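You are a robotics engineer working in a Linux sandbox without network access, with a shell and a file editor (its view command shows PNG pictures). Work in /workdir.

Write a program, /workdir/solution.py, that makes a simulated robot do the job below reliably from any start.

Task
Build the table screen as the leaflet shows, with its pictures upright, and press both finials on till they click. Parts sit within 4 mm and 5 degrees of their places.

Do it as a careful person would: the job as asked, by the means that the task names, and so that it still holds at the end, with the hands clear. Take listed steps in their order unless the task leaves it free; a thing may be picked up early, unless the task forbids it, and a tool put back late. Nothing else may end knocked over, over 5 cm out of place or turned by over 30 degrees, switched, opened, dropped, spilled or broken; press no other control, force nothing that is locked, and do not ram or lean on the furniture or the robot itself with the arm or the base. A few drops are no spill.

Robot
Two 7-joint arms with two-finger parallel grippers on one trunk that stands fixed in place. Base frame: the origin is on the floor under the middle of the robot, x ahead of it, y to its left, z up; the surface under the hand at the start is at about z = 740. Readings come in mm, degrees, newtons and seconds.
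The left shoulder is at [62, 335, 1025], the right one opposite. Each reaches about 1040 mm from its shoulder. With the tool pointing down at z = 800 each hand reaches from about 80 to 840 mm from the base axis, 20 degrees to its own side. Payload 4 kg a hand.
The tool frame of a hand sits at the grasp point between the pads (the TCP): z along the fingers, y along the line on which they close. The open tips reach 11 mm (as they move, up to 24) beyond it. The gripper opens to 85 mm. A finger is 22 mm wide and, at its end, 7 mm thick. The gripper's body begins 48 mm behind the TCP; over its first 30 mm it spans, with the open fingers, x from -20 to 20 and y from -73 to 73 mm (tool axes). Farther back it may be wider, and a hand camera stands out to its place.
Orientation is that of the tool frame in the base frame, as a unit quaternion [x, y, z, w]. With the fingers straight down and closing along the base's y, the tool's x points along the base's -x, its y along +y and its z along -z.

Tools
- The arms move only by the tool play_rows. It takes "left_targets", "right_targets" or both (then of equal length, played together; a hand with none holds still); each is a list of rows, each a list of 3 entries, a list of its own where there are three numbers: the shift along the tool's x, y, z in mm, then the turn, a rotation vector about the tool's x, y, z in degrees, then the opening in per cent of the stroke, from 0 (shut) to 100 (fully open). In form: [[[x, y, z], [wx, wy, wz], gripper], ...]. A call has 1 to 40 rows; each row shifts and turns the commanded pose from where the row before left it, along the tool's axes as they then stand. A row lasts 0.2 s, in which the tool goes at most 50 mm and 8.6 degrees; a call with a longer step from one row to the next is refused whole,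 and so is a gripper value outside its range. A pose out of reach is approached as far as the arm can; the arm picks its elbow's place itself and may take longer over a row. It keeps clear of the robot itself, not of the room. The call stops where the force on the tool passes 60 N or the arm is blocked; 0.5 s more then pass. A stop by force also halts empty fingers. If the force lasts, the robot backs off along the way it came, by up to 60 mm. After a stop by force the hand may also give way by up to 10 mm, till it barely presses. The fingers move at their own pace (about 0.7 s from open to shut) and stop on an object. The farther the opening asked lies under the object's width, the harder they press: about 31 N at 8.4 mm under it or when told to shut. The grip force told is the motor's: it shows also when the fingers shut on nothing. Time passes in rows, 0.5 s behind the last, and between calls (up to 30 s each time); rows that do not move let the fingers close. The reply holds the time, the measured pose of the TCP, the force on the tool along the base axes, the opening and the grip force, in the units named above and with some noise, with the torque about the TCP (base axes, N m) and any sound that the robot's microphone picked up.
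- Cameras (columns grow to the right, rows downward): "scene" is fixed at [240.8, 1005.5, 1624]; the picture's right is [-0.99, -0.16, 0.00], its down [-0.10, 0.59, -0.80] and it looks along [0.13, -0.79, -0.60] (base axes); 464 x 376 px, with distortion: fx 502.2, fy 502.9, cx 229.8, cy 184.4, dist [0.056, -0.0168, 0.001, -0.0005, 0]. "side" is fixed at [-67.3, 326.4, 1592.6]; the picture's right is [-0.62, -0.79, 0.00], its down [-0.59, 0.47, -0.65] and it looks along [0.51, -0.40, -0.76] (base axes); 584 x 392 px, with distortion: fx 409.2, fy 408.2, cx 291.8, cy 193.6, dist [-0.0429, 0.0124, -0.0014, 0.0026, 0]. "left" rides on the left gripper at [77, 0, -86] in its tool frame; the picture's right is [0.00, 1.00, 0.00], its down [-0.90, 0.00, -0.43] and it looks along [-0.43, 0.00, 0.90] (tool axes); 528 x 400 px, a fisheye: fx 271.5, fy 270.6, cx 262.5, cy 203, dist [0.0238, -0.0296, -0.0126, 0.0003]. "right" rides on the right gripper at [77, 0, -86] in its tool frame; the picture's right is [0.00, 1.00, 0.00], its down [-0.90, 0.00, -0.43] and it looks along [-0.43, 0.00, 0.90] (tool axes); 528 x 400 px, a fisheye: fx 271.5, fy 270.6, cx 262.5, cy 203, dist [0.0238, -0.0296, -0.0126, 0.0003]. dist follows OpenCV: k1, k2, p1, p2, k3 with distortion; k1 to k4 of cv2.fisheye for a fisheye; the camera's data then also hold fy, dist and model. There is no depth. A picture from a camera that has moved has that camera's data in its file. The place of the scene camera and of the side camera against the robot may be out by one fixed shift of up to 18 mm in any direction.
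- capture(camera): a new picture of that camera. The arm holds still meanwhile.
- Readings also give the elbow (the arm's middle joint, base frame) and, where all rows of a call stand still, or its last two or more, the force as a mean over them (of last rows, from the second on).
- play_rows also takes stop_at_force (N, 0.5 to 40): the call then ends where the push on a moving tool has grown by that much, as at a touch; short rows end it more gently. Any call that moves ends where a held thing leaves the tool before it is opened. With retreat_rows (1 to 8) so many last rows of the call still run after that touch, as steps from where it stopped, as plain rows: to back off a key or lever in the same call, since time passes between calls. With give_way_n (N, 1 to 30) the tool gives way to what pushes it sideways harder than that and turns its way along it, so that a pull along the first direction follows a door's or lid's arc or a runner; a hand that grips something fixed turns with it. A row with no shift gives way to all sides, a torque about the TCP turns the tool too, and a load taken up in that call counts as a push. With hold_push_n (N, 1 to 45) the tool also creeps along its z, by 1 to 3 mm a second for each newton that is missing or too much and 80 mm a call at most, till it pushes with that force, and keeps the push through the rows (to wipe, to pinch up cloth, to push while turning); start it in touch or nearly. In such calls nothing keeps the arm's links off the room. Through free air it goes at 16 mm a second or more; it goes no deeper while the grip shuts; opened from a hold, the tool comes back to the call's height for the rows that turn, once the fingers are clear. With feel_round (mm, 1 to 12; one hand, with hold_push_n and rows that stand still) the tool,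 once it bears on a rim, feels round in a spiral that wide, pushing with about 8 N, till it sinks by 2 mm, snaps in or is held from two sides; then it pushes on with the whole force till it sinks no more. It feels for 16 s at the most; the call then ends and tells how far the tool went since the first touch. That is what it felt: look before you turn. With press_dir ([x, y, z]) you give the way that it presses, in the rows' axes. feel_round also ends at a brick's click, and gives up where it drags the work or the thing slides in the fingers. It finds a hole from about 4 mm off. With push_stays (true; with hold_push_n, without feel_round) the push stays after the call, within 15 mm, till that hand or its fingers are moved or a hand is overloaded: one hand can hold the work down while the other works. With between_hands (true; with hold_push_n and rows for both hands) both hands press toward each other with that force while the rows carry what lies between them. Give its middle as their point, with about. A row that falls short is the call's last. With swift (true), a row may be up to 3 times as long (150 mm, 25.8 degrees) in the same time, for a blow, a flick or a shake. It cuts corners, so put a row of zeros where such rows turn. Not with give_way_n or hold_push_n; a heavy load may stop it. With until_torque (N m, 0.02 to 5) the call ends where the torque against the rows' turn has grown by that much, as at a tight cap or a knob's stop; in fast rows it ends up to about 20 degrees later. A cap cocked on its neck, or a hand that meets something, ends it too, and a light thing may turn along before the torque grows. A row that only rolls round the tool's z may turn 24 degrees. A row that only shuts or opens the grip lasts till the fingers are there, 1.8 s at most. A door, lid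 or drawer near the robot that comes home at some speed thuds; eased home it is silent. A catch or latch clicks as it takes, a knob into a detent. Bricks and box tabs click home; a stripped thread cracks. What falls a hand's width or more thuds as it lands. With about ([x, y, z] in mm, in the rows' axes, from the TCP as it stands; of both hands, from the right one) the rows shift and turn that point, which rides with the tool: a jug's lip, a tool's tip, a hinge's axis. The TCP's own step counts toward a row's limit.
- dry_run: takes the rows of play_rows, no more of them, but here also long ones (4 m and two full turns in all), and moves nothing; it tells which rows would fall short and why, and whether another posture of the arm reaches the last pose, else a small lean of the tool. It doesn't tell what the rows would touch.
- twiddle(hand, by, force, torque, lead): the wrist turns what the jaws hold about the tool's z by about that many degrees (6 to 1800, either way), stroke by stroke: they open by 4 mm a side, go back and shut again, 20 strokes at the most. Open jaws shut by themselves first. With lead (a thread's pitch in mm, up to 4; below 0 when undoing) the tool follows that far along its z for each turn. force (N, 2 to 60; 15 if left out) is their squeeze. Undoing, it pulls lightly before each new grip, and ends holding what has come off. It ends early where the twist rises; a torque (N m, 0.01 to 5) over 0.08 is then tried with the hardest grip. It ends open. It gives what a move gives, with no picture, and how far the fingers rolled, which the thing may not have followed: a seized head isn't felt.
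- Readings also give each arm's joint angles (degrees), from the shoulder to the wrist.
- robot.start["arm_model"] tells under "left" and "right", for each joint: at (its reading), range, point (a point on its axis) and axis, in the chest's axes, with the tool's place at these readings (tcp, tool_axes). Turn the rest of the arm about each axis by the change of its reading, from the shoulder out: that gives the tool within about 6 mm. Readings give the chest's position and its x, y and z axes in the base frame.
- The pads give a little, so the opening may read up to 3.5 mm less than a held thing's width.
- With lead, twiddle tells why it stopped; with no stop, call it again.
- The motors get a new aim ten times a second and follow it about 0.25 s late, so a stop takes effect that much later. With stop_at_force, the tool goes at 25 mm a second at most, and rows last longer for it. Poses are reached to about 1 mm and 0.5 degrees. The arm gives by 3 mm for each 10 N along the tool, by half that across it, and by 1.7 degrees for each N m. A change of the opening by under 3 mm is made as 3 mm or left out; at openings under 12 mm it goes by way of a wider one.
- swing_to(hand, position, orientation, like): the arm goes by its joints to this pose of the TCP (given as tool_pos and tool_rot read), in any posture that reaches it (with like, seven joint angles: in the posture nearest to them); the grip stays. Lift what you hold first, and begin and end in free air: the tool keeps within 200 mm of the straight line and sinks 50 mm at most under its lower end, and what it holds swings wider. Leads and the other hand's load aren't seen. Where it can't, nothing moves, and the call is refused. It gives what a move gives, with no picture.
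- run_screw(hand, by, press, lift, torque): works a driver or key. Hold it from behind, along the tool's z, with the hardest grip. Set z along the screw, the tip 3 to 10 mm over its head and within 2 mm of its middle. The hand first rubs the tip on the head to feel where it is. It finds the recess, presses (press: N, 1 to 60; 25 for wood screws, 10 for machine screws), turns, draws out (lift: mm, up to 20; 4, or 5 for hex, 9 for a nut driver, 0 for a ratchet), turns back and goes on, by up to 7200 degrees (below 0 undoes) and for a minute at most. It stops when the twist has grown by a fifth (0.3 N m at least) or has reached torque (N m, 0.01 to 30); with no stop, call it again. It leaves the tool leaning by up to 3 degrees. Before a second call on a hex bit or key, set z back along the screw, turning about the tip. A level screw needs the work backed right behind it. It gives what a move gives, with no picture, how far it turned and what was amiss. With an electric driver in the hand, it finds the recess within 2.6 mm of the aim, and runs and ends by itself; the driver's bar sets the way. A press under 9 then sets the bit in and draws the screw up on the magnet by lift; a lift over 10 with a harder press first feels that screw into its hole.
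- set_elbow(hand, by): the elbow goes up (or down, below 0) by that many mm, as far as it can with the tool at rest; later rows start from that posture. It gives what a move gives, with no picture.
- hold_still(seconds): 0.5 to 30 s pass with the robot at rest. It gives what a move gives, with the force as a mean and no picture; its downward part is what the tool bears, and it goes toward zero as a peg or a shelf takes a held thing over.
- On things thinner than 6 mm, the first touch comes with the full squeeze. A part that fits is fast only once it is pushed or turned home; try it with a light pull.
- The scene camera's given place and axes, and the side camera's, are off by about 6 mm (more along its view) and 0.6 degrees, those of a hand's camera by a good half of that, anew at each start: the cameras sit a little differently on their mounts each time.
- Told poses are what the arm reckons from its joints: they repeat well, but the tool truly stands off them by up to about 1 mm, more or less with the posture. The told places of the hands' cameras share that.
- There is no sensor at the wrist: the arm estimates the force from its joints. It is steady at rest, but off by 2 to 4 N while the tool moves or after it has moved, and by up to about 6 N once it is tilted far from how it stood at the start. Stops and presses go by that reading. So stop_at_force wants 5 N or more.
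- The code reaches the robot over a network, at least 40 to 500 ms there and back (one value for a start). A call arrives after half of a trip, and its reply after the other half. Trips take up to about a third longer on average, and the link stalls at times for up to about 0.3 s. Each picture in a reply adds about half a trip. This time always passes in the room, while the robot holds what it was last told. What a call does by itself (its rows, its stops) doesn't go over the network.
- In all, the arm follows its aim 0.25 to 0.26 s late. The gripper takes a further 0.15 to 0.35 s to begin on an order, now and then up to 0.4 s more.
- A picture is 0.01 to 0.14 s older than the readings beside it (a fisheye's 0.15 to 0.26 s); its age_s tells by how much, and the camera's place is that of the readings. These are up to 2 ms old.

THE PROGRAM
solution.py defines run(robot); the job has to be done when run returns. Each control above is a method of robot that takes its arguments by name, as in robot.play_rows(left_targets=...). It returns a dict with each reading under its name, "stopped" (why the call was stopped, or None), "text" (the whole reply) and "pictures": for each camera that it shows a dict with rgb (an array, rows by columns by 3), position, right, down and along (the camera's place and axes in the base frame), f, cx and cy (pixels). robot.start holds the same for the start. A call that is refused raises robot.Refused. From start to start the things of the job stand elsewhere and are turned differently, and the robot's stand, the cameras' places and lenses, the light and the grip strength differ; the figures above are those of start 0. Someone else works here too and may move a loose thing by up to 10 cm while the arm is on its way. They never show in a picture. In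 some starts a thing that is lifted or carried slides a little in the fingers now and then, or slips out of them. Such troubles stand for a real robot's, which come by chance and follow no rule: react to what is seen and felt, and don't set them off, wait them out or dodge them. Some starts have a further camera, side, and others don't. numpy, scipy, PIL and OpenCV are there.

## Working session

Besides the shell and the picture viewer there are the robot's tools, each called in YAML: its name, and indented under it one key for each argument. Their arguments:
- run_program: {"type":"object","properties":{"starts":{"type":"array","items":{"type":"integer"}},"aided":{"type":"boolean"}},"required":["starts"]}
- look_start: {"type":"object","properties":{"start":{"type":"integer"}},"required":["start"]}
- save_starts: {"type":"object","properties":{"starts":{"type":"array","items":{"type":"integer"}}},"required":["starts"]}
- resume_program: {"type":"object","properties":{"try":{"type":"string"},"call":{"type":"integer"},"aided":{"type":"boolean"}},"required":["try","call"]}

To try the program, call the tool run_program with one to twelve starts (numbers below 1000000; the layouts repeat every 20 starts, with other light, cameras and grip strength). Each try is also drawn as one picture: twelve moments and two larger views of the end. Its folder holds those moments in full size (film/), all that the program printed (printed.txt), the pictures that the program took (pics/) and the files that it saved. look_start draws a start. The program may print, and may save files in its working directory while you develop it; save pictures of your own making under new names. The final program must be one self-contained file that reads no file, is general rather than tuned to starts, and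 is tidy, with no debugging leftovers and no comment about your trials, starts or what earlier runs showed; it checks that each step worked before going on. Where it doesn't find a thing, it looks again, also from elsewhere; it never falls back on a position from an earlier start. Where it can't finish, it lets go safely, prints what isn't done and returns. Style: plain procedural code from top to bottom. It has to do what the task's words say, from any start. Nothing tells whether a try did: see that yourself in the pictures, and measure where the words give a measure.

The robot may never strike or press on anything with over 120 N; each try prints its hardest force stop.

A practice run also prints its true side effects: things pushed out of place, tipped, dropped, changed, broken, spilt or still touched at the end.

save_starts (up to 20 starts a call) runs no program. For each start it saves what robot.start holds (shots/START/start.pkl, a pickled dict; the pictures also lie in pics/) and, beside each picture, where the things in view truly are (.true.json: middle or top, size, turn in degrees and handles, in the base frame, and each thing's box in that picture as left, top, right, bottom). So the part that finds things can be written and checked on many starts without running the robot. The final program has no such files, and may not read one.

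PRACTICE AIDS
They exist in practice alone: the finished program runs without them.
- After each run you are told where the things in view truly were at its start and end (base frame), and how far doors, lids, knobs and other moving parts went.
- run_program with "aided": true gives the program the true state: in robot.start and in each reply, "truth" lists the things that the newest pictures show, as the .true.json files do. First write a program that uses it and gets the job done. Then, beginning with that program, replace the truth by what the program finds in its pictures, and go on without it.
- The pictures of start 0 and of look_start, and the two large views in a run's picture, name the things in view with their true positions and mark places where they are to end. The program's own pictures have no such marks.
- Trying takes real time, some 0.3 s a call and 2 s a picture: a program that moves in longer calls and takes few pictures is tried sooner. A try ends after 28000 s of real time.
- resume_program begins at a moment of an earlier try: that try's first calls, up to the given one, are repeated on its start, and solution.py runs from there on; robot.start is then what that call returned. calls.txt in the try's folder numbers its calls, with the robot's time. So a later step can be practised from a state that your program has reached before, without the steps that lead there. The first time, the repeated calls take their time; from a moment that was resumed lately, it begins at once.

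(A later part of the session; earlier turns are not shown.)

run_program:
  starts: [1,3,4,5,6,10,13,17]
  aided: true

```text
start 1: the program ran to its end; ended at 1206 s after 583 calls; force stops 0; side effects: none; picture: runs/018_start1/film.png
truly, at the start (base frame, mm): screen base middle [329.0, 21.0, 756.0], turned -33.0 degrees; carved brace middle [406.0, -197.0, 789.0], turned -94.0 degrees; carved brace middle [402.0, -259.0, 789.0], turned -94.0 degrees; carved brace middle [398.0, -320.0, 789.0], turned -94.0 degrees; carved brace middle [393.0, -382.0, 789.0], turned -94.0 degrees; grooved post middle [492.0, -246.0, 851.0], turned 176.0 degrees; grooved post middle [485.0, -346.0, 851.0], turned 176.0 degrees; narrow panel middle [457.0, 366.0, 769.0], turned -96.0 degrees; middle rail middle [397.0, 373.0, 756.0], turned -96.0 degrees; plum blossom panel middle [526.0, 359.0, 801.0], turned -96.0 degrees; top rail middle [320.0, 291.0, 767.0], turned -85.0 degrees; brass finial middle [350.0, -190.0, 758.0], turned -109.0 degrees; brass finial middle [569.0, -290.0, 749.0], turned -156.0 degrees; post board middle [418.0, -291.0, 755.0], turned -94.0 degrees; screen leaflet middle [775.0, 25.0, 873.0], turned -95.0 degrees
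truly, at the end (base frame, mm): screen base middle [329.0, 21.0, 756.0], turned -33.0 degrees; carved brace middle [414.0, 5.0, 798.0], turned -33.0 degrees; carved brace middle [377.0, -50.0, 798.0], turned 147.0 degrees; carved brace middle [280.0, 93.0, 798.0], turned -33.0 degrees; carved brace middle [244.0, 38.0, 798.0], turned 147.0 degrees; grooved post middle [396.0, -23.0, 855.0], turned 147.0 degrees; grooved post middle [262.0, 65.0, 855.0], turned -33.0 degrees; narrow panel middle [330.0, 21.0, 793.0], turned -33.0 degrees; middle rail middle [329.0, 21.0, 820.0], turned -33.0 degrees; plum blossom panel middle [329.0, 21.0, 879.0], turned -33.0 degrees; top rail middle [329.0, 21.0, 951.0], turned 147.0 degrees; brass finial middle [399.0, -25.0, 960.0], turned -86.0 degrees; brass finial middle [259.0, 67.0, 960.0], turned -147.0 degrees; panel board middle [432.0, 369.0, 751.0], turned -96.0 degrees; post board middle [418.0, -291.0, 755.0], turned -94.0 degrees
Trying again: the post did not come up with the hand
The screen is built.
real 1466 cpu 110 sim 1205.7

start 3: the program ran to its end; ended at 1025 s after 536 calls; force stops 0; side effects: none; picture: runs/018_start3/film.png
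truly, at the start (base frame, mm): screen base middle [377.0, 5.0, 756.0], turned 61.0 degrees; carved brace middle [465.0, -253.0, 789.0], turned -90.0 degrees; carved brace middle [465.0, -315.0, 789.0], turned -90.0 degrees; carved brace middle [465.0, -377.0, 789.0], turned -90.0 degrees; carved brace middle [465.0, -439.0, 789.0], turned -90.0 degrees; grooved post middle [554.0, -296.0, 851.0], turned 180.0 degrees; grooved post middle [554.0, -396.0, 851.0], turned 180.0 degrees; narrow panel middle [519.0, 370.0, 769.0], turned -88.0 degrees; middle rail middle [484.0, 292.0, 756.0], turned 90.0 degrees; plum blossom panel middle [589.0, 373.0, 801.0], turned -88.0 degrees; top rail middle [361.0, 299.0, 765.0], turned 67.0 degrees; brass finial middle [593.0, -442.0, 758.0], turned 13.0 degrees; brass finial middle [503.0, -408.0, 758.0], turned -40.0 degrees; post board middle [484.0, -346.0, 755.0], turned -90.0 degrees
truly, at the end (base frame, mm): screen base middle [377.0, 5.0, 756.0], turned 61.0 degrees; carved brace middle [386.0, 91.0, 797.0], turned 61.0 degrees; carved brace middle [444.0, 59.0, 798.0], turned -119.0 degrees; carved brace middle [309.0, -49.0, 798.0], turned 61.0 degrees; carved brace middle [367.0, -81.0, 798.0], turned -119.0 degrees; grooved post middle [415.0, 75.0, 854.0], turned -119.0 degrees; grooved post middle [338.0, -65.0, 854.0], turned 61.0 degrees; narrow panel middle [377.0, 5.0, 793.0], turned -119.0 degrees; middle rail middle [377.0, 5.0, 820.0], turned 61.0 degrees; plum blossom panel middle [377.0, 4.0, 879.0], turned 61.0 degrees; top rail middle [376.0, 4.0, 951.0], turned -119.0 degrees; brass finial middle [417.0, 78.0, 960.0], turned -66.0 degrees; brass finial middle [336.0, -69.0, 960.0], turned -36.0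 degrees; panel board middle [494.0, 369.0, 751.0], turned -88.0 degrees; post board middle [484.0, -346.0, 755.0], turned -90.0 degrees
Trying again: the brace does not sit in its place
Trying again: the brace has slid in the fingers
The screen is built.
real 1127 cpu 70 sim 1025.3

start 4: the program ran to its end; ended at 1081 s after 533 calls; force stops 0; side effects: none; picture: runs/018_start4/film.png
truly, at the start (base frame, mm): screen base middle [479.0, 102.0, 756.0], turned -102.0 degrees; carved brace middle [468.0, -188.0, 789.0], turned -88.0 degrees; carved brace middle [470.0, -250.0, 789.0], turned -88.0 degrees; carved brace middle [473.0, -312.0, 789.0], turned -88.0 degrees; carved brace middle [475.0, -374.0, 789.0], turned -88.0 degrees; grooved post middle [558.0, -228.0, 851.0], turned -178.0 degrees; grooved post middle [562.0, -328.0, 851.0], turned -178.0 degrees; narrow panel middle [506.0, 415.0, 769.0], turned -88.0 degrees; middle rail middle [456.0, 330.0, 756.0], turned -84.0 degrees; plum blossom panel middle [575.0, 417.0, 801.0], turned -88.0 degrees; top rail middle [381.0, 411.0, 767.0], turned -88.0 degrees; brass finial middle [619.0, -214.0, 751.0], turned -37.0 degrees; brass finial middle [385.0, -249.0, 758.0], turned -8.0 degrees; post board middle [490.0, -280.0, 755.0], turned -88.0 degrees; panel board middle [481.0, 414.0, 751.0], turned -88.0 degrees; screen leaflet middle [796.0, 44.0, 873.0], turned -103.0 degrees
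truly, at the end (base frame, mm): screen base middle [478.0, 102.0, 756.0], turned -101.0 degrees; carved brace middle [495.0, 18.0, 798.0], turned -101.0 degrees; carved brace middle [430.0, 30.0, 798.0], turned 78.0 degrees; carved brace middle [526.0, 174.0, 798.0], turned -101.0 degrees; carved brace middle [461.0, 187.0, 798.0], turned 79.0 degrees; grooved post middle [463.0, 24.0, 854.0], turned 79.0 degrees; grooved post middle [493.0, 181.0, 854.0], turned -101.0 degrees; narrow panel middle [478.0, 103.0, 793.0], turned -101.0 degrees; middle rail middle [478.0, 102.0, 820.0], turned -101.0 degrees; plum blossom panel middle [478.0, 103.0, 879.0], turned -101.0 degrees; top rail middle [478.0, 102.0, 951.0], turned 79.0 degrees; brass finial middle [494.0, 184.0, 960.0], turned -140.0 degrees; brass finial middle [462.0, 21.0, 960.0], turned -124.0 degrees; panel board middle [480.0, 414.0, 751.0], turned -88.0 degrees; post board middle [490.0, -280.0, 755.0], turned -88.0 degrees
The screen is built.
real 1185 cpu 73 sim 1080.7

start 5: the program ran to its end; ended at 937 s after 556 calls; force stops 0; side effects: none; picture: runs/018_start5/film.png
truly, at the start (base frame, mm): screen base middle [498.0, 9.0, 756.0], turned 15.0 degrees; carved brace middle [485.0, -240.0, 789.0], turned -97.0 degrees; carved brace middle [478.0, -302.0, 789.0], turned -97.0 degrees; carved brace middle [470.0, -363.0, 789.0], turned -97.0 degrees; carved brace middle [462.0, -425.0, 789.0], turned -97.0 degrees; grooved post middle [568.0, -294.0, 851.0], turned 173.0 degrees; grooved post middle [556.0, -393.0, 851.0], turned 173.0 degrees; narrow panel middle [509.0, 379.0, 769.0], turned -86.0 degrees; middle rail middle [450.0, 422.0, 756.0], turned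 71.0 degrees; plum blossom panel middle [579.0, 384.0, 801.0], turned -86.0 degrees; top rail middle [385.0, 242.0, 765.0], turned 12.0 degrees; brass finial middle [648.0, -315.0, 749.0], turned -168.0 degrees; brass finial middle [515.0, -379.0, 758.0], turned 146.0 degrees; post board middle [492.0, -335.0, 755.0], turned -97.0 degrees
truly, at the end (base frame, mm): screen base middle [498.0, 9.0, 756.0], turned 15.0 degrees; carved brace middle [430.0, -43.0, 798.0], turned -165.0 degrees; carved brace middle [413.0, 21.0, 798.0], turned 15.0 degrees; carved brace middle [584.0, -2.0, 798.0], turned -165.0 degrees; carved brace middle [567.0, 62.0, 798.0], turned 15.0 degrees; grooved post middle [421.0, -11.0, 855.0], turned 15.0 degrees; grooved post middle [576.0, 30.0, 854.0], turned -165.0 degrees; narrow panel middle [499.0, 10.0, 793.0], turned 15.0 degrees; middle rail middle [498.0, 9.0, 820.0], turned -165.0 degrees; plum blossom panel middle [499.0, 9.0, 879.0], turned -165.0 degrees; top rail middle [498.0, 10.0, 951.0], turned 15.0 degrees; brass finial middle [417.0, -12.0, 960.0], turned 130.0 degrees; brass finial middle [579.0, 31.0, 960.0], turned -129.0 degrees; panel board middle [484.0, 377.0, 751.0], turned -86.0 degrees; post board middle [492.0, -335.0, 755.0], turned -97.0 degrees
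Trying again: the finial has slid in the fingers
The screen is built.
real 1143 cpu 71 sim 936.5

start 6: the program ran to its end; ended at 1162 s after 625 calls; force stops 0; side effects: none; picture: runs/018_start6/film.png
truly, at the start (base frame, mm): screen base middle [404.0, 25.0, 756.0], turned 56.0 degrees; carved brace middle [427.0, -177.0, 789.0], turned -90.0 degrees; carved brace middle [427.0, -239.0, 789.0], turned -90.0 degrees; carved brace middle [427.0, -301.0, 789.0], turned -90.0 degrees; carved brace middle [427.0, -363.0, 789.0], turned -90.0 degrees; grooved post middle [515.0, -220.0, 851.0], turned -180.0 degrees; grooved post middle [515.0, -320.0, 851.0], turned -180.0 degrees; narrow panel middle [454.0, 327.0, 769.0], turned -83.0 degrees; middle rail middle [391.0, 336.0, 756.0], turned -98.0 degrees; plum blossom panel middle [524.0, 335.0, 801.0], turned -83.0 degrees; top rail middle [310.0, 422.0, 767.0], turned -112.0 degrees; brass finial middle [311.0, -292.0, 749.0], turned 76.0 degrees; brass finial middle [389.0, -326.0, 758.0], turned 121.0 degrees; post board middle [445.0, -270.0, 755.0], turned -90.0 degrees; panel board middle [430.0, 324.0, 751.0], turned -83.0 degrees; screen leaflet middle [766.0, 27.0, 873.0], turned -104.0 degrees
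truly, at the end (base frame, mm): screen base middle [404.0, 25.0, 756.0], turned 56.0 degrees; carved brace middle [387.0, -60.0, 798.0], turned -124.0 degrees; carved brace middle [332.0, -24.0, 798.0], turned 56.0 degrees; carved brace middle [475.0, 73.0, 798.0], turned -124.0 degrees; carved brace middle [420.0, 110.0, 798.0], turned 56.0 degrees; grooved post middle [359.0, -42.0, 855.0], turned 56.0 degrees; grooved post middle [448.0, 91.0, 855.0], turned -123.0 degrees; narrow panel middle [404.0, 25.0, 793.0], turned -124.0 degrees; middle rail middle [404.0, 25.0, 820.0], turned -124.0 degrees; plum blossom panel middle [404.0, 24.0, 879.0], turned -124.0 degrees; top rail middle [404.0, 25.0, 951.0], turned -124.0 degrees; brass finial middle [450.0, 94.0, 960.0], turned -86.0 degrees; brass finial middle [358.0, -45.0, 960.0], turned -87.0 degrees; panel board middle [429.0, 324.0, 751.0], turned -83.0 degrees; post board middle [445.0, -270.0, 755.0], turned -90.0 degrees
Trying again: the post has slid in the fingers
Trying again: the post has slid in the fingers
Trying again: the post has slid in the fingers
The screen is built.
real 1381 cpu 81 sim 1161.5

start 10: the program ran to its end; ended at 1026 s after 503 calls; force stops 0; side effects: none; picture: runs/018_start10/film.png
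truly, at the start (base frame, mm): screen base middle [443.0, -91.0, 756.0], turned -101.0 degrees; carved brace middle [399.0, -255.0, 789.0], turned -85.0 degrees; carved brace middle [404.0, -317.0, 789.0], turned -85.0 degrees; carved brace middle [409.0, -379.0, 789.0], turned -85.0 degrees; carved brace middle [414.0, -440.0, 789.0], turned -85.0 degrees; grooved post middle [491.0, -291.0, 851.0], turned -175.0 degrees; grooved post middle [499.0, -390.0, 851.0], turned -175.0 degrees; narrow panel middle [454.0, 305.0, 769.0], turned -69.0 degrees; middle rail middle [370.0, 361.0, 756.0], turned 138.0 degrees; plum blossom panel middle [520.0, 330.0, 801.0], turned -69.0 degrees; top rail middle [337.0, 261.0, 767.0], turned -69.0 degrees; brass finial middle [454.0, -408.0, 758.0], turned -15.0 degrees; brass finial middle [504.0, -445.0, 758.0], turned -148.0 degrees; screen leaflet middle [723.0, -55.0, 873.0], turned -84.0 degrees; post board middle [425.0, -346.0, 755.0], turned -85.0 degrees; panel board middle [431.0, 296.0, 751.0], turned -69.0 degrees
truly, at the end (base frame, mm): screen base middle [443.0, -91.0, 756.0], turned -101.0 degrees; carved brace middle [461.0, -176.0, 798.0], turned -101.0 degrees; carved brace middle [395.0, -163.0, 798.0], turned 79.0 degrees; carved brace middle [490.0, -18.0, 798.0], turned -101.0 degrees; carved brace middle [425.0, -6.0, 798.0], turned 79.0 degrees; grooved post middle [458.0, -12.0, 854.0], turned -101.0 degrees; grooved post middle [428.0, -170.0, 854.0], turned 79.0 degrees; narrow panel middle [443.0, -92.0, 793.0], turned -101.0 degrees; middle rail middle [443.0, -91.0, 820.0], turned 79.0 degrees; plum blossom panel middle [442.0, -92.0, 879.0], turned -101.0 degrees; top rail middle [443.0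, -92.0, 951.0], turned -101.0 degrees; brass finial middle [595.0, -487.0, 749.0], turned 171.0 degrees; brass finial middle [502.0, -442.0, 758.0], turned 116.0 degrees; post board middle [425.0, -346.0, 755.0], turned -85.0 degrees; panel board middle [431.0, 296.0, 751.0], turned -69.0 degrees
Trying again: the finial has slid in the fingers
Trying again: the right hand has no clear way
Trying again: the right hand has no clear way
Trying again: the right hand has no clear way
Trying again: the right hand has no clear way
Trying again: the right hand has no clear way
Trying again: the right hand has no clear way
Trying again: the right hand has no clear way
Not done: finial, finial
real 1234 cpu 78 sim 1026.4

start 13: the program ran to its end; ended at 1318 s after 660 calls; force stops 0; side effects: none; picture: runs/018_start13/film.png
truly, at the start (base frame, mm): screen base middle [442.0, 96.0, 756.0], turned -39.0 degrees; carved brace middle [433.0, -177.0, 789.0], turned -94.0 degrees; carved brace middle [429.0, -239.0, 789.0], turned -94.0 degrees; carved brace middle [424.0, -301.0, 789.0], turned -94.0 degrees; carved brace middle [420.0, -363.0, 789.0], turned -94.0 degrees; grooved post middle [518.0, -226.0, 851.0], turned 176.0 degrees; grooved post middle [511.0, -326.0, 851.0], turned 176.0 degrees; narrow panel middle [467.0, 394.0, 769.0], turned -109.0 degrees; middle rail middle [511.0, 484.0, 756.0], turned 163.0 degrees; plum blossom panel middle [533.0, 371.0, 801.0], turned -109.0 degrees; top rail middle [314.0, 456.0, 764.0], turned -123.0 degrees; brass finial middle [317.0, -175.0, 749.0], turned -116.0 degrees; brass finial middle [521.0, -185.0, 758.0], turned 109.0 degrees; post board middle [445.0, -271.0, 755.0],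 turned -94.0 degrees; screen leaflet middle [778.0, 90.0, 873.0], turned -83.0 degrees; panel board middle [444.0, 402.0, 751.0], turned -109.0 degrees
truly, at the end (base frame, mm): screen base middle [443.0, 96.0, 756.0], turned -39.0 degrees; carved brace middle [526.0, 72.0, 798.0], turned -39.0 degrees; carved brace middle [484.0, 20.0, 798.0], turned 141.0 degrees; carved brace middle [401.0, 172.0, 798.0], turned -39.0 degrees; carved brace middle [360.0, 121.0, 798.0], turned 141.0 degrees; grooved post middle [505.0, 46.0, 855.0], turned 141.0 degrees; grooved post middle [381.0, 146.0, 855.0], turned -39.0 degrees; narrow panel middle [442.0, 97.0, 793.0], turned -39.0 degrees; middle rail middle [443.0, 96.0, 820.0], turned 141.0 degrees; plum blossom panel middle [443.0, 96.0, 879.0], turned 142.0 degrees; top rail middle [443.0, 96.0, 951.0], turned 141.0 degrees; brass finial middle [378.0, 148.0, 960.0], turned 59.0 degrees; brass finial middle [507.0, 44.0, 960.0], turned -91.0 degrees; panel board middle [443.0, 402.0, 751.0], turned -109.0 degrees; post board middle [445.0, -271.0, 755.0], turned -94.0 degrees
Trying again: the finial does not sit in its place
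The screen is built.
real 1633 cpu 99 sim 1317.8

start 17: the program ran to its end; ended at 1214 s after 537 calls; force stops 0; side effects: none; picture: runs/018_start17/film.png
truly, at the start (base frame, mm): screen base middle [383.0, 30.0, 756.0], turned 174.0 degrees; carved brace middle [435.0, -138.0, 789.0], turned -84.0 degrees; carved brace middle [441.0, -200.0, 789.0], turned -84.0 degrees; carved brace middle [447.0, -262.0, 789.0], turned -84.0 degrees; carved brace middle [453.0, -324.0, 789.0], turned -84.0 degrees; grooved post middle [528.0, -173.0, 851.0], turned -174.0 degrees; grooved post middle [537.0, -272.0, 851.0], turned -174.0 degrees; narrow panel middle [519.0, 418.0, 769.0], turned -91.0 degrees; middle rail middle [433.0, 360.0, 756.0], turned 93.0 degrees; plum blossom panel middle [589.0, 418.0, 801.0], turned -91.0 degrees; top rail middle [332.0, 299.0, 749.0], turned -94.0 degrees; brass finial middle [367.0, -146.0, 758.0], turned -59.0 degrees; brass finial middle [365.0, -350.0, 758.0], turned -144.0 degrees; post board middle [463.0, -229.0, 755.0], turned -84.0 degrees; screen leaflet middle [770.0, 118.0, 873.0], turned -92.0 degrees; panel board middle [494.0, 419.0, 751.0], turned -91.0 degrees
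truly, at the end (base frame, mm): screen base middle [383.0, 30.0, 756.0], turned 174.0 degrees; carved brace middle [466.0, 55.0, 798.0], turned -6.0 degrees; carved brace middle [459.0, -11.0, 798.0], turned 174.0 degrees; carved brace middle [307.0, 71.0, 798.0], turned -6.0 degrees; carved brace middle [300.0, 5.0, 798.0], turned 174.0 degrees; grooved post middle [462.0, 22.0, 854.0], turned 174.0 degrees; grooved post middle [303.0, 38.0, 854.0], turned -6.0 degrees; narrow panel middle [383.0, 29.0, 793.0], turned -6.0 degrees; middle rail middle [383.0, 30.0, 820.0], turned 174.0 degrees; plum blossom panel middle [382.0, 30.0, 879.0], turned -6.0 degrees; top rail middle [383.0, 30.0, 951.0], turned 175.0 degrees; brass finial middle [300.0, 38.0, 960.0], turned -104.0 degrees; brass finial middle [466.0, 22.0, 960.0], turned -88.0 degrees; panel board middle [494.0, 419.0, 751.0], turned -91.0 degrees; post board middle [463.0, -229.0, 755.0], turned -84.0 degrees
The screen is built.
real 1417 cpu 70 sim 1214.2
```

```bash
cd /workdir; cat tools/notes.sh; grep -n "" runs/018_start10/notes.txt | tail -42 | cut -c1-230
```

```text
#!/bin/bash
# notes.sh run from to
awk -v a=$2 -v b=$3 '{n=substr($1,2)+0; if(n>=a&&n<=b) print}' runs/$1/notes.txt | grep -v "fit_part TROUBLE" | sed -e 's/: the force on the tool.*//' | cut -c1-${4:-200}
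52:[324 t636] close l middle rail [0.78 0.07] 0.79 d [ 0.4  0.7  0.  -0.  -0.   0.1] E[-0.6  0.3  0.2] y-0.3 t0.8/0 
53:[328 t643] grip l middle rail 16.8 cost 1.0
54:[336 t655] meas l middle rail 1.0 0.79 d [ 0.4  0.1  0.8  0.   0.  -0.1] E[-0.8  0.4  0.7] y-0.0 t0.2/0 | base E[-0.4  0.2  0.7] y0.0 t0.1/0 p[ 0. -0.] p[0.3 0.1]
55:[341 t661] meas l middle rail 1.0 0.79 d [ 0.1 -0.4 -0.1 -0.   0.   0. ] E[-0.2  0.3  1.3] y0.0 t0.2/0 | base E[-0.2  0.5  1.1] y0.1 t0.0/0 p[0.1 0.1] p[0.2 0.2]
56:[346 t667] meas l middle rail 1.0 0.7 d [ 0.1  0.1  0.2 -0.1 -0.   0. ] E[-0.1  0.8  0.4] y0.0 t0.1/0 | base E[-0.2  0.4  1. ] y0.1 t0.1/0 p[ 0. -0.] p[0.  0.2]
57:[354 t686] seat l middle rail 0.0 0.65 d [  0.3  -0.1 -24.9   0.   -0.1   0.1] E[-0.5  0.7  0.2] y0.1 t0.1/0 | base E[-0.4  0.7  0.8] y0.1 t0.1/0 p[0. 0.] p[0. 0.]
58:[360 t702] close l plum panel [0.44 0.13] 0.94 d [-0.4  0.2 -0.  -0.   0.  -0.1] E[-0.5 -1.   0. ] y-0.6 t0.0/0 
59:[364 t709] grip l plum panel 5.6 cost 0.0
60:[373 t736] meas l plum panel 1.0 0.86 d [ 1.5 -0.1  0.9  0.3  0.3 -0. ] E[0.3 0.9 1.1] y0.1 t0.3/0 | base E[-0.6  0.1  0.4] y0.3 t0.1/0 p[-0.5  0.4] p[-0.1 -0.5]
61:[378 t742] meas l plum panel 1.0 0.7 d [-0.9 -0.2 -0.8  0.1 -0.5 -0. ] E[ 0.2  0.6 -0.2] y0.1 t0.6/0 | base E[-0.5 -0.2  0.6] y0.3 t0.1/0 p[-0.7  0.5] p[ 0.  -0.4]
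62:[383 t748] meas l plum panel 1.0 0.67 d [ 0.  -0.3  1.2 -0.5  0.5  0.1] E[0.3 0.5 0.2] y0.2 t0.6/0 | base E[-0.7 -0.2  0.6] y0.3 t0.1/0 p[-0.3  0.3] p[-0.  -0.5]
63:[391 t768] seat l plum panel 0.0 0.93 d [ 0.2  0.6  0.3  0.3 -0.2  0.1] E[0.6 0.5 0.4] y0.3 t0.1/0 | base E[-0.5 -0.4  0.9] y0.3 t0.1/0 p[0. 0.] p[ 0. -0.]
64:[402 t785] around - top rail 0.0 0.77 d [-0.7  0.   0.   0.   0.   0.1] E[-0.2  0.2  0. ] y-0.5 t0.0/0 
65:[406 t792] close l top rail [0.95 0.18] 0.81 d [-0.9 -0.2  0.  -0.   0.  -0.2] E[ 0.2 -0.7  0. ] y-0.6 t0.0/0 
66:[410 t799] grip l top rail 21.9 cost 0.0
67:[417 t812] meas l top rail 1.0 0.67 d [ 1.   0.4  0.7 -0.   0.2  0.1] E[-0.3  0.3  0.6] y0.3 t0.2/0 | base E[-0.7 -0.   0.3] y0.3 t0.1/0 p[-0.5 -0.4] p[ 0.  -0.2]
68:[422 t818] meas l top rail 1.0 0.71 d [-0.3 -0.1 -0.2  0.   0.1 -0. ] E[-0.2  0.1  0.1] y0.2 t0.2/0 | base E[-0.5 -0.2  0.7] y0.4 t0.1/0 p[-0.3 -0.1] p[ 0.  -0.1]
69:[427 t824] meas l top rail 1.0 0.73 d [ 0.6 -0.1  0.3 -0.   0.   0. ] E[ 0.1 -0.1  0.9] y0.2 t0.2/0 | base E[-0.2 -0.3  0.7] y0.3 t0.0/0 p[ 0.1 -0.2] p[ 0.1 -0.1]
70:[434 t836] seat l top rail 0.0 0.82 d [ 0.   1.3 -0.2 -0.1 -0.1  0.1] E[-0.4  0.9  0.2] y0.3 t0.0/0 | base E[-0.5 -0.1  0.8] y0.3 t0.0/0 p[0. 0.] p[ 0. -0.]
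71:[443 t855] around - finial 0.0 0.46 d [   0.    -2.3    1.9 -163.6    0.     2.9] E[-4.5 -0.1  0.3] y-95.9 t89.0/88 
72:[447 t868] close r finial [7.29 1.83] 0.47 d [ 0.1  0.2  7.3  1.8 -0.  -0. ] E[ 2.6 -1.8  0.3] y-97.7 t89.0/88 
73:[451 t875] grip r finial 17.7 cost 0.0
74:[463 t908] meas r finial 0.0 0.65 d [ 3.3 -1.5 -1.2 -0.  10.1  0.1] E[-0.6  2.7  2.1] y-158.5 t10.1/2 | base E[ 0.3 -1.   1.1] y0.4 t0.1/0 p[-0.9 -0.3] p[-0. -0.]
75:[464 t911] seat_part TROUBLE the finial has slid in the fingers
76:[464 t911] fit_part TROUBLE the finial has slid in the fingers
77:[470 t927] seat_part TROUBLE the right hand has no clear way
78:[470 t927] fit_part TROUBLE the right hand has no clear way
79:[470 t927] seat_part TROUBLE the right hand has no clear way
80:[470 t927] fit_part TROUBLE the right hand has no clear way
81:[483 t965] survey [('base', 0), ('leaflet', 0.6), ('post boa', 0.71), ('panel bo', 0.78), ('finial', 0.53), ('brace', 0.78), ('brace', 0.8), ('brace', 0.79), ('brace', 0.8), ('post', 0.51), ('post', 0.48), ('narrow p', 0.73), (
82:[484 t972] seat_part TROUBLE the right hand has no clear way
83:[484 t972] fit_part TROUBLE the right hand has no clear way
84:[484 t972] seat_part TROUBLE the right hand has no clear way
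85:[484 t972] fit_part TROUBLE the right hand has no clear way
86:[484 t972] seat_part TROUBLE the right hand has no clear way
87:[484 t972] fit_part TROUBLE the right hand has no clear way
88:[497 t1002] survey [('base', 0), ('leaflet', 0.6), ('post boa', 0.71), ('panel bo', 0.78), ('finial', 0.53), ('brace', 0.78), ('brace', 0.8), ('brace', 0.79), ('brace', 0.8), ('post', 0.51), ('post', 0.48), ('narrow p', 0.73), 
89:[498 t1011] seat_part TROUBLE the right hand has no clear way
90:[498 t1011] fit_part TROUBLE the right hand has no clear way
91:[498 t1011] seat_part TROUBLE the right hand has no clear way
92:[498 t1011] fit_part TROUBLE the right hand has no clear way
93:[502 t1024] LAID DOWN
```

View /workdir/runs/018_start10/film.png

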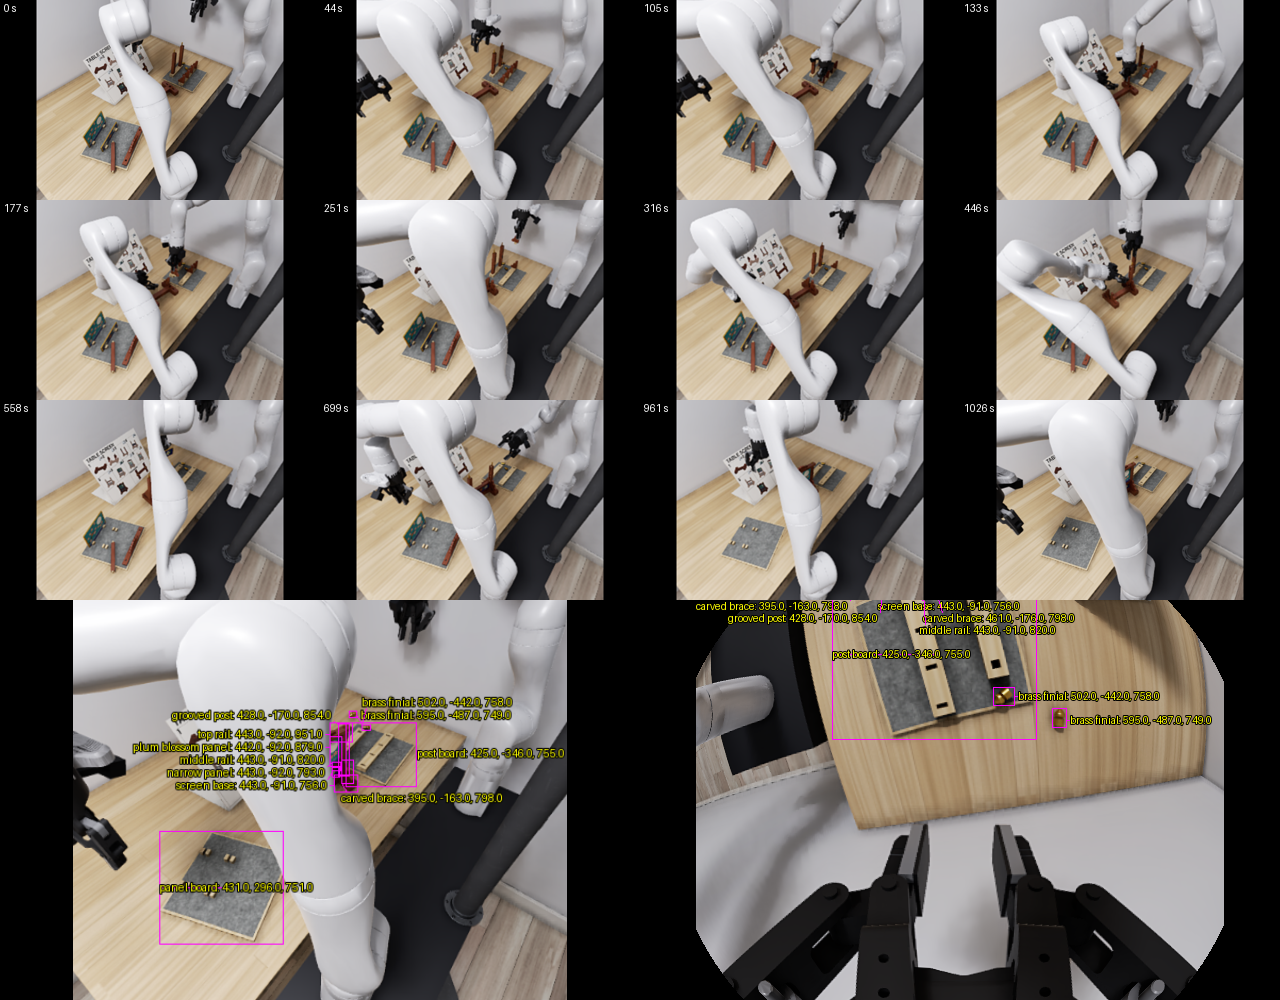

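```bash
cd /workdir && cat tools/t8.py; cat tools/dbg.py; python3 tools/t8.py 018_start10 measure_in_hand 463
```

```text
import sys; sys.path.insert(0,'tools')
from dbg import *
m=module(); spy(m)
run,name,call=sys.argv[1],sys.argv[2],int(sys.argv[3])
R=Run(m,run); sn=[x for x in R.S if x[0]==name and x[1]<call][-1]
a=R.restore(sn); item=[x for x in a if isinstance(x,dict) and 'shape' in x][0]
bo=m.best_of
def best_of(views,it,g,fr):
    for p in g if len(g)<7 else []:
        sh=bo(views,it,[p],fr); print(round(sh,2),m.step_between(g[0],it['pose']))
    return bo(views,it,g,fr)
m.best_of=best_of
try: print(getattr(m,name)(R,*a))
except m.Trouble as e: print(e)
print(m.middle_of(item),R.true(item))
V=m.VIEWS
pack([draw(m,v,[item],m.scene+[w['gripper'] for w in V],3,crop=True,gain=float(os.environ.get("G",1))) for v in V])
import sys,glob,pickle,types,time,os
import numpy as np
from PIL import Image,ImageDraw
np.set_printoptions(precision=2,suppress=True,linewidth=200)
def source():
    return ''.join(open(f).read() for f in sorted(glob.glob('/workdir/src/[a-z]_*.py')))
def module():
    m=types.ModuleType('sol'); open('/tmp/sol_src.py','w').write(source()); exec(compile(source(),'/tmp/sol_src.py','exec'),m.__dict__); return m
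def draw(m,view,items,others,scale=2,crop=None,margin=25,gain=1.0):
    im=Image.fromarray(np.clip(view['rgb']*gain,0,255).astype(np.uint8)); im=im.resize((im.width*scale,im.height*scale),Image.BICUBIC); d=ImageDraw.Draw(im); allp=[]
    for it in items:
        e=m.outline(view,it,others)
        if not len(e['points']): continue
        T=m.inverse(view['pose'])@it['pose']; q,n,f,off=m.find_edges(view,e,T,2); p=m.to_pixels(view,m.carry(T,e['points'])); allp.append(p)
        for a,ok,o in zip((p+.5)*scale,f,off):
            c=(0,255,0) if ok and abs(o)<.8 else (255,255,0) if ok else (255,0,255); d.rectangle([a[0]-.5,a[1]-.5,a[0]+.5,a[1]+.5],fill=c)
    if crop is True and allp:
        p=np.vstack(allp); crop=(max(0,p[:,0].min()-margin),max(0,p[:,1].min()-margin),min(528,p[:,0].max()+margin),min(400,p[:,1].max()+margin))
    if crop and crop is not True: im=im.crop([int(c*scale) for c in crop])
    return im.rotate(180)
def pack(ims,out='/workdir/v/a.png',width=1800):
    x=y=h=0; pos=[]
    for im in ims:
        if x+im.width>width and x: x=0;y+=h+2;h=0
        pos.append((x,y)); x+=im.width+2; h=max(h,im.height)
    W=Image.new('RGB',(max(p[0]+i.width for p,i in zip(pos,ims)),y+h))
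    for p,im in zip(pos,ims): W.paste(im,p)
    W.save(out)
def oldview(m,f,width=85.1):
    r=pickle.load(open(f,'rb')); h=list(r['pictures'])[0]; T=m.shift(*r['pose'][0]); T[:3,:3]=r['pose'][1]
    if 'read' in r: width=r['read'][h+'_gripper_width']
    v=m.make_view(r['pictures'][h],h,T,width); v['r']=r; return v
def rundir(s,lo=8,hi=10):
    return sorted(d for d in glob.glob(f'/workdir/runs/*_start{s}') if lo<=int(os.path.basename(d)[:3])<=hi)[-1]
def load_run(m,d):
    """views (with 'truth','call') of a recorded run"""
    L=pickle.load(open(d+'/log.pkl','rb')); st=L[0][2]; m.set_up_arms(st); V=[]
    files=sorted(f for f in glob.glob(d+'/pics/*.png') if not os.path.basename(f).startswith('000')); k=0
    first=[]
    for h in m.HANDS:
        a=m.arms[h]; v=m.make_view(st['pictures'][h],h,a['pose'],a['width']); v['reading']=a['pose']; v['call']=0; first.append(v)
    for i,(n,kw,o) in enumerate(L[1:],1):
        if not isinstance(o,dict): continue
        if n=='capture':
            h=kw['camera']; p=dict(o['pictures'][h]); p['rgb']=np.array(Image.open(files[k]).convert('RGB')); k+=1
            if h not in m.HANDS: continue
            a=m.arms[h]; v=m.make_view(p,h,a['pose'],a['width']); v['reading']=a['pose']; v['truth']=o.get('truth'); v['call']=i; V.append(v)
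        elif 'left_tool_pos' in o: m.take_readings(o)
    return L,first,V
import copy,json
NAME={'base':'screen base','brace':'carved brace','post':'grooved post','plum panel':'plum blossom panel','finial':'brass finial','leaflet':'screen leaflet'}
class Run:
    """replays measure / look_closely snapshots offline"""
    def __init__(s,m,d):
        s.m=m; s.d='/workdir/runs/'+d; s.L=pickle.load(open(s.d+'/log.pkl','rb')); s.S=pickle.load(open(s.d+'/snaps.pkl','rb'))
        s.Refused=RuntimeError
        caps=[i for i,e in enumerate(s.L) if e[0]=='capture' and isinstance(e[2],dict)]
        s.files={}
        fs=sorted(f for f in glob.glob(s.d+'/pics/*.png') if not os.path.basename(f).startswith('000'))
        for i in caps:
            f=f"{s.d}/pics/{i:03d}_{s.L[i][1]['camera']}.png"
            s.files[i]=f
        if not all(os.path.exists(f) for f in s.files.values()): s.files=dict(zip(caps,fs))
    def restore(s,snap):
        m=s.m; st=copy.deepcopy(snap[3]); m.scene[:]=[dict(i,shape=m.SHAPES[i['kind']]) for i in st[0]]
        for h,a in st[1].items(): m.arms[h]=dict(a,held=None if a['held'] is None else m.scene[a['held']])
        s.i=snap[1]
        return [m.scene[a[1]] if isinstance(a,tuple) and a[:1]==('item',) and a[1] is not None else a for a in snap[2]]
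    def hold_still(s,**k):
        s.i+=1; assert s.L[s.i][0]=='hold_still',s.L[s.i][0]; s.truth=s.L[s.i][2].get('truth') or []; return s.L[s.i][2]
    def capture(s,camera):
        s.i+=1; n,k,o=s.L[s.i]; assert n=='capture' and k['camera']==camera
        p=dict(o['pictures'][camera]); p['rgb']=np.array(Image.open(s.files[s.i]).convert('RGB')); s.truth=s.truth+(o.get('truth') or [])
        return dict(o,pictures={camera:p})
    def snaps(s,name,call=None): return [x for x in s.S if x[0]==name and (call is None or x[1]<call<=x[1]+3)]
    def true(s,it):
        c=[t for t in s.truth if t['name']==NAME.get(it['kind'],it['kind'])]
        p=s.m.middle_of(it); return min(c,key=lambda t:np.linalg.norm(p-t['centre'])) if c else None
def spy(m):
    if not hasattr(m,'_look'):
        m._look=m.look
        def look(*a): m.VIEWS=m._look(*a); return m.VIEWS
        m.look=look
0.28 [ 1.08  0.08 -0.05  0.01 -0.14  0.01]
0.62 [ 0.77  0.26 -0.38 -0.    9.25  0.11]
0.56 [ 0.91  0.25 -0.48 -0.01  9.53  0.15]
0.09 [26.01  0.06 -5.15  0.01  2.05  0.04]
0.05 [27.    0.16 -1.05  0.02  1.53  0.11]
0.37 [ 0.67  0.11 -0.    0.01 -0.52 -0.01]
False
[ 428.35 -169.35 1000.08] {'name': 'brass finial', 'centre': [429.0, -172.0, 998.0], 'size': [18.0, 18.0, 29.0], 'yaw': -107.0, 'tilt': 2, 'foot_top_z': [983.0, 1013.0]}
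```

View /workdir/v/a.png

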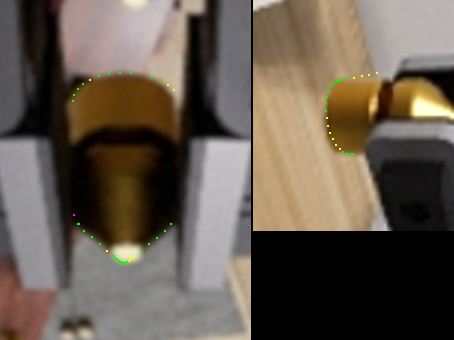

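```bash
cd /workdir && cat > /tmp/q1.py <<'E'
import sys; sys.path.insert(0,'tools')
from dbg import *
m=module(); R=Run(m,'018_start10')
for sn in [x for x in R.S if x[0]=='seat_part' and x[1]>450]:
    hand,item,seat,drop=R.restore(sn)
    coming=m.way_in(m.tool_over(hand,seat,drop))[::4]; goal=m.tool_over(hand,seat,42)
    oth=m.obstacles(hand)
    print(sn[1],'goal',goal[:3,3],goal[:3,2],'at',m.aimed(hand)[:3,3],'clear',m.clearance_along(hand,[goal],oth),m.clearance_along(hand,[m.aimed(hand)],oth),'other',m.clearance_along(hand,[goal,*coming],m.arm_parts('left')),'post',[p.round() for p in m.postures(hand,[goal,*coming],oth)], m.arms[hand]['joints'], len(list(m.ways_to(hand,goal,coming))))
    print('   strain',m.strain(hand,[goal,*coming],m.things_about(item)), m.strain(hand,[goal,*coming],oth))
E
python3 /tmp/q1.py
```

```text
452 goal [ 428.53 -190.07 1005.2 ] [-0.07  1.    0.  ] at [ 460.65 -406.76  830.72] clear 31.450000000000024 34.08338711070512 other 35.39482648795163 post [array([-23.,  49.,   0., 111., -64.,  99., 162.]), array([-23.,  49.,   0., 111., 116., -99., -18.])] [-10.8  30.2   0.  111.7   0.3  37.2  -6.2] 6
   strain 0.0 0.0
464 goal [ 430.26 -196.   1002.32] [-0.08  0.98  0.18] at [ 430.29 -190.05 1004.59] clear 31.46288215353877 28.686753933939485 other 45.0 post [array([ -24.,   57.,    0.,  109.,  115., -106.,  -13.])] [-27.3  49.4  -5.8 110.4 -62.4  95.6 160. ] 0
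   strain 4.36933446072468 4.36933446072468
470 goal [ 430.26 -196.   1002.32] [-0.08  0.98  0.18] at [ 430. -480. 1100.] clear 31.46288215353877 45.0 other 45.0 post [array([ -24.,   57.,    0.,  109.,  115., -106.,  -13.])] [-20.9  11.7   1.7  83.   -0.3  85.4 102.5] 0
   strain 4.36933446072468 4.36933446072468
483 goal [ 428.59 -193.6  1001.96] [-0.07  0.98  0.18] at [ 430. -480. 1100.] clear 31.450000000000003 45.0 other 45.0 post [array([ -23.,   57.,    0.,  110.,  115., -106.,  -12.])] [-20.9  11.8   1.7  83.   -0.3  85.3 102.5] 0
   strain 4.346327259307877 4.346327259307877
484 goal [ 428.59 -193.6  1001.96] [-0.07  0.98  0.18] at [ 430. -480. 1100.] clear 31.450000000000003 45.0 other 45.0 post [array([ -23.,   57.,    0.,  110.,  115., -106.,  -12.])] [-20.9  11.8   1.7  83.   -0.3  85.3 102.5] 0
   strain 4.346327259307877 4.346327259307877
484 goal [ 428.59 -193.6  1001.96] [-0.07  0.98  0.18] at [ 430. -480. 1100.] clear 31.450000000000003 45.0 other 45.0 post [array([ -23.,   57.,    0.,  110.,  115., -106.,  -12.])] [-20.9  11.8   1.7  83.   -0.3  85.3 102.5] 0
   strain 4.346327259307877 4.346327259307877
497 goal [ 428.64 -194.18 1001.96] [-0.07  0.98  0.18] at [ 430. -480. 1100.] clear 31.450000000000003 45.0 other 45.0 post [array([ -23.,   57.,    0.,  110.,  115., -106.,  -12.])] [-20.9  11.8   1.7  83.   -0.3  85.3 102.5] 0
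   strain 4.345608033705901 4.345608033705901
498 goal [ 428.64 -194.18 1001.96] [-0.07  0.98  0.18] at [ 430. -480. 1100.] clear 31.450000000000003 45.0 other 45.0 post [array([ -23.,   57.,    0.,  110.,  115., -106.,  -12.])] [-20.9  11.8   1.7  83.   -0.3  85.3 102.5] 0
   strain 4.345608033705901 4.345608033705901
```

```bash
cd /workdir && cat > /tmp/q2.py <<'E'
import sys; sys.path.insert(0,'tools')
from dbg import *
m=module(); spy(m); R=Run(m,'018_start10')
sn=[x for x in R.S if x[0]=='measure_in_hand' and x[1]<463][-1]
hand,item=R.restore(sn)
views=m.look_at_frame(R,hand); pads=m.where(hand)@m.PADS; sup=m.between_pads(hand,m.where(hand)@m.arms[hand]['grip'])
for dx in (0,-2.5,2.5,-5,5):
  for ang in (0,10):
    g=pads@m.shift(dx)@m.turn(y=ang)@m.inverse(pads)@sup
    sh=m.best_of(views,item,[g],(pads,m.IN_THE_FINGERS)); print(dx,ang,round(sh,2),m.step_between(sup,item['pose']),m.middle_of(item))
ims=[]
item['pose']=m.shift(429,-172,983.5)
ims+=[draw(m,v,[item],m.scene+[w['gripper'] for w in views],4,crop=True,gain=1.5) for v in views]
sn=[x for x in R.S if x[0]=='look_closely' and x[1]<447][-1]
hand,item=R.restore(sn); print(m.look_closely(R,hand,item),R.true(item),m.middle_of(item),item['pose'][:3,2])
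ims+=[draw(m,v,[item],m.scene,6,crop=True,gain=1.5,margin=15) for v in m.VIEWS]
for c in (437,440,443):
    print(R.L[c][0]); 
pack(ims)
E
python3 /tmp/q2.py
```

```text
0 0 0.28 [ 1.08  0.08 -0.05  0.01 -0.14  0.01] [ 428.67 -171.55 1000.67]
0 10 0.43 [ 2.21 -0.01  0.06 -0.02 -4.16  0.  ] [ 428.74 -171.43 1000.74]
-2.5 0 0.25 [ 0.74  0.14 -0.43  0.03  1.88  0.02] [ 428.6  -171.38 1000.28]
-2.5 10 0.43 [ 2.41 -0.01 -0.21 -0.02 -3.83  0.  ] [ 428.73 -171.14 1000.48]
2.5 0 0.36 [ 1.77  0.01  0.13 -0.01 -2.31  0.  ] [ 428.72 -171.39 1000.84]
2.5 10 0.71 [-0.94  0.03  4.33 -0.01 -9.64  0.01] [ 429.04 -175.94 1004.85]
-5 0 0.34 [ 0.42  0.11 -1.26  0.03  3.56  0.01] [ 428.63 -171.28  999.43]
-5 10 0.41 [ 2.64 -0.02 -0.47 -0.02 -3.59  0.  ] [ 428.71 -170.86 1000.22]
5 0 0.56 [ 0.48  0.17  0.45 -0.02  5.84  0.03] [ 428.51 -170.65 1001.1 ]
5 10 0.72 [-0.95  0.05  4.36 -0.01 -9.67  0.01] [ 429.02 -175.96 1004.87]
(np.float64(7.29143140873009), np.float64(1.8318382541396168)) {'name': 'brass finial', 'centre': [455.0, -404.0, 758.0], 'size': [18.0, 18.0, 29.0], 'yaw': 81.0, 'tilt': 88, 'foot_top_z': [746.0, 770.0]} [ 457.57 -405.79  758.25] [ 0.96 -0.29  0.02]
capture
capture
capture
```

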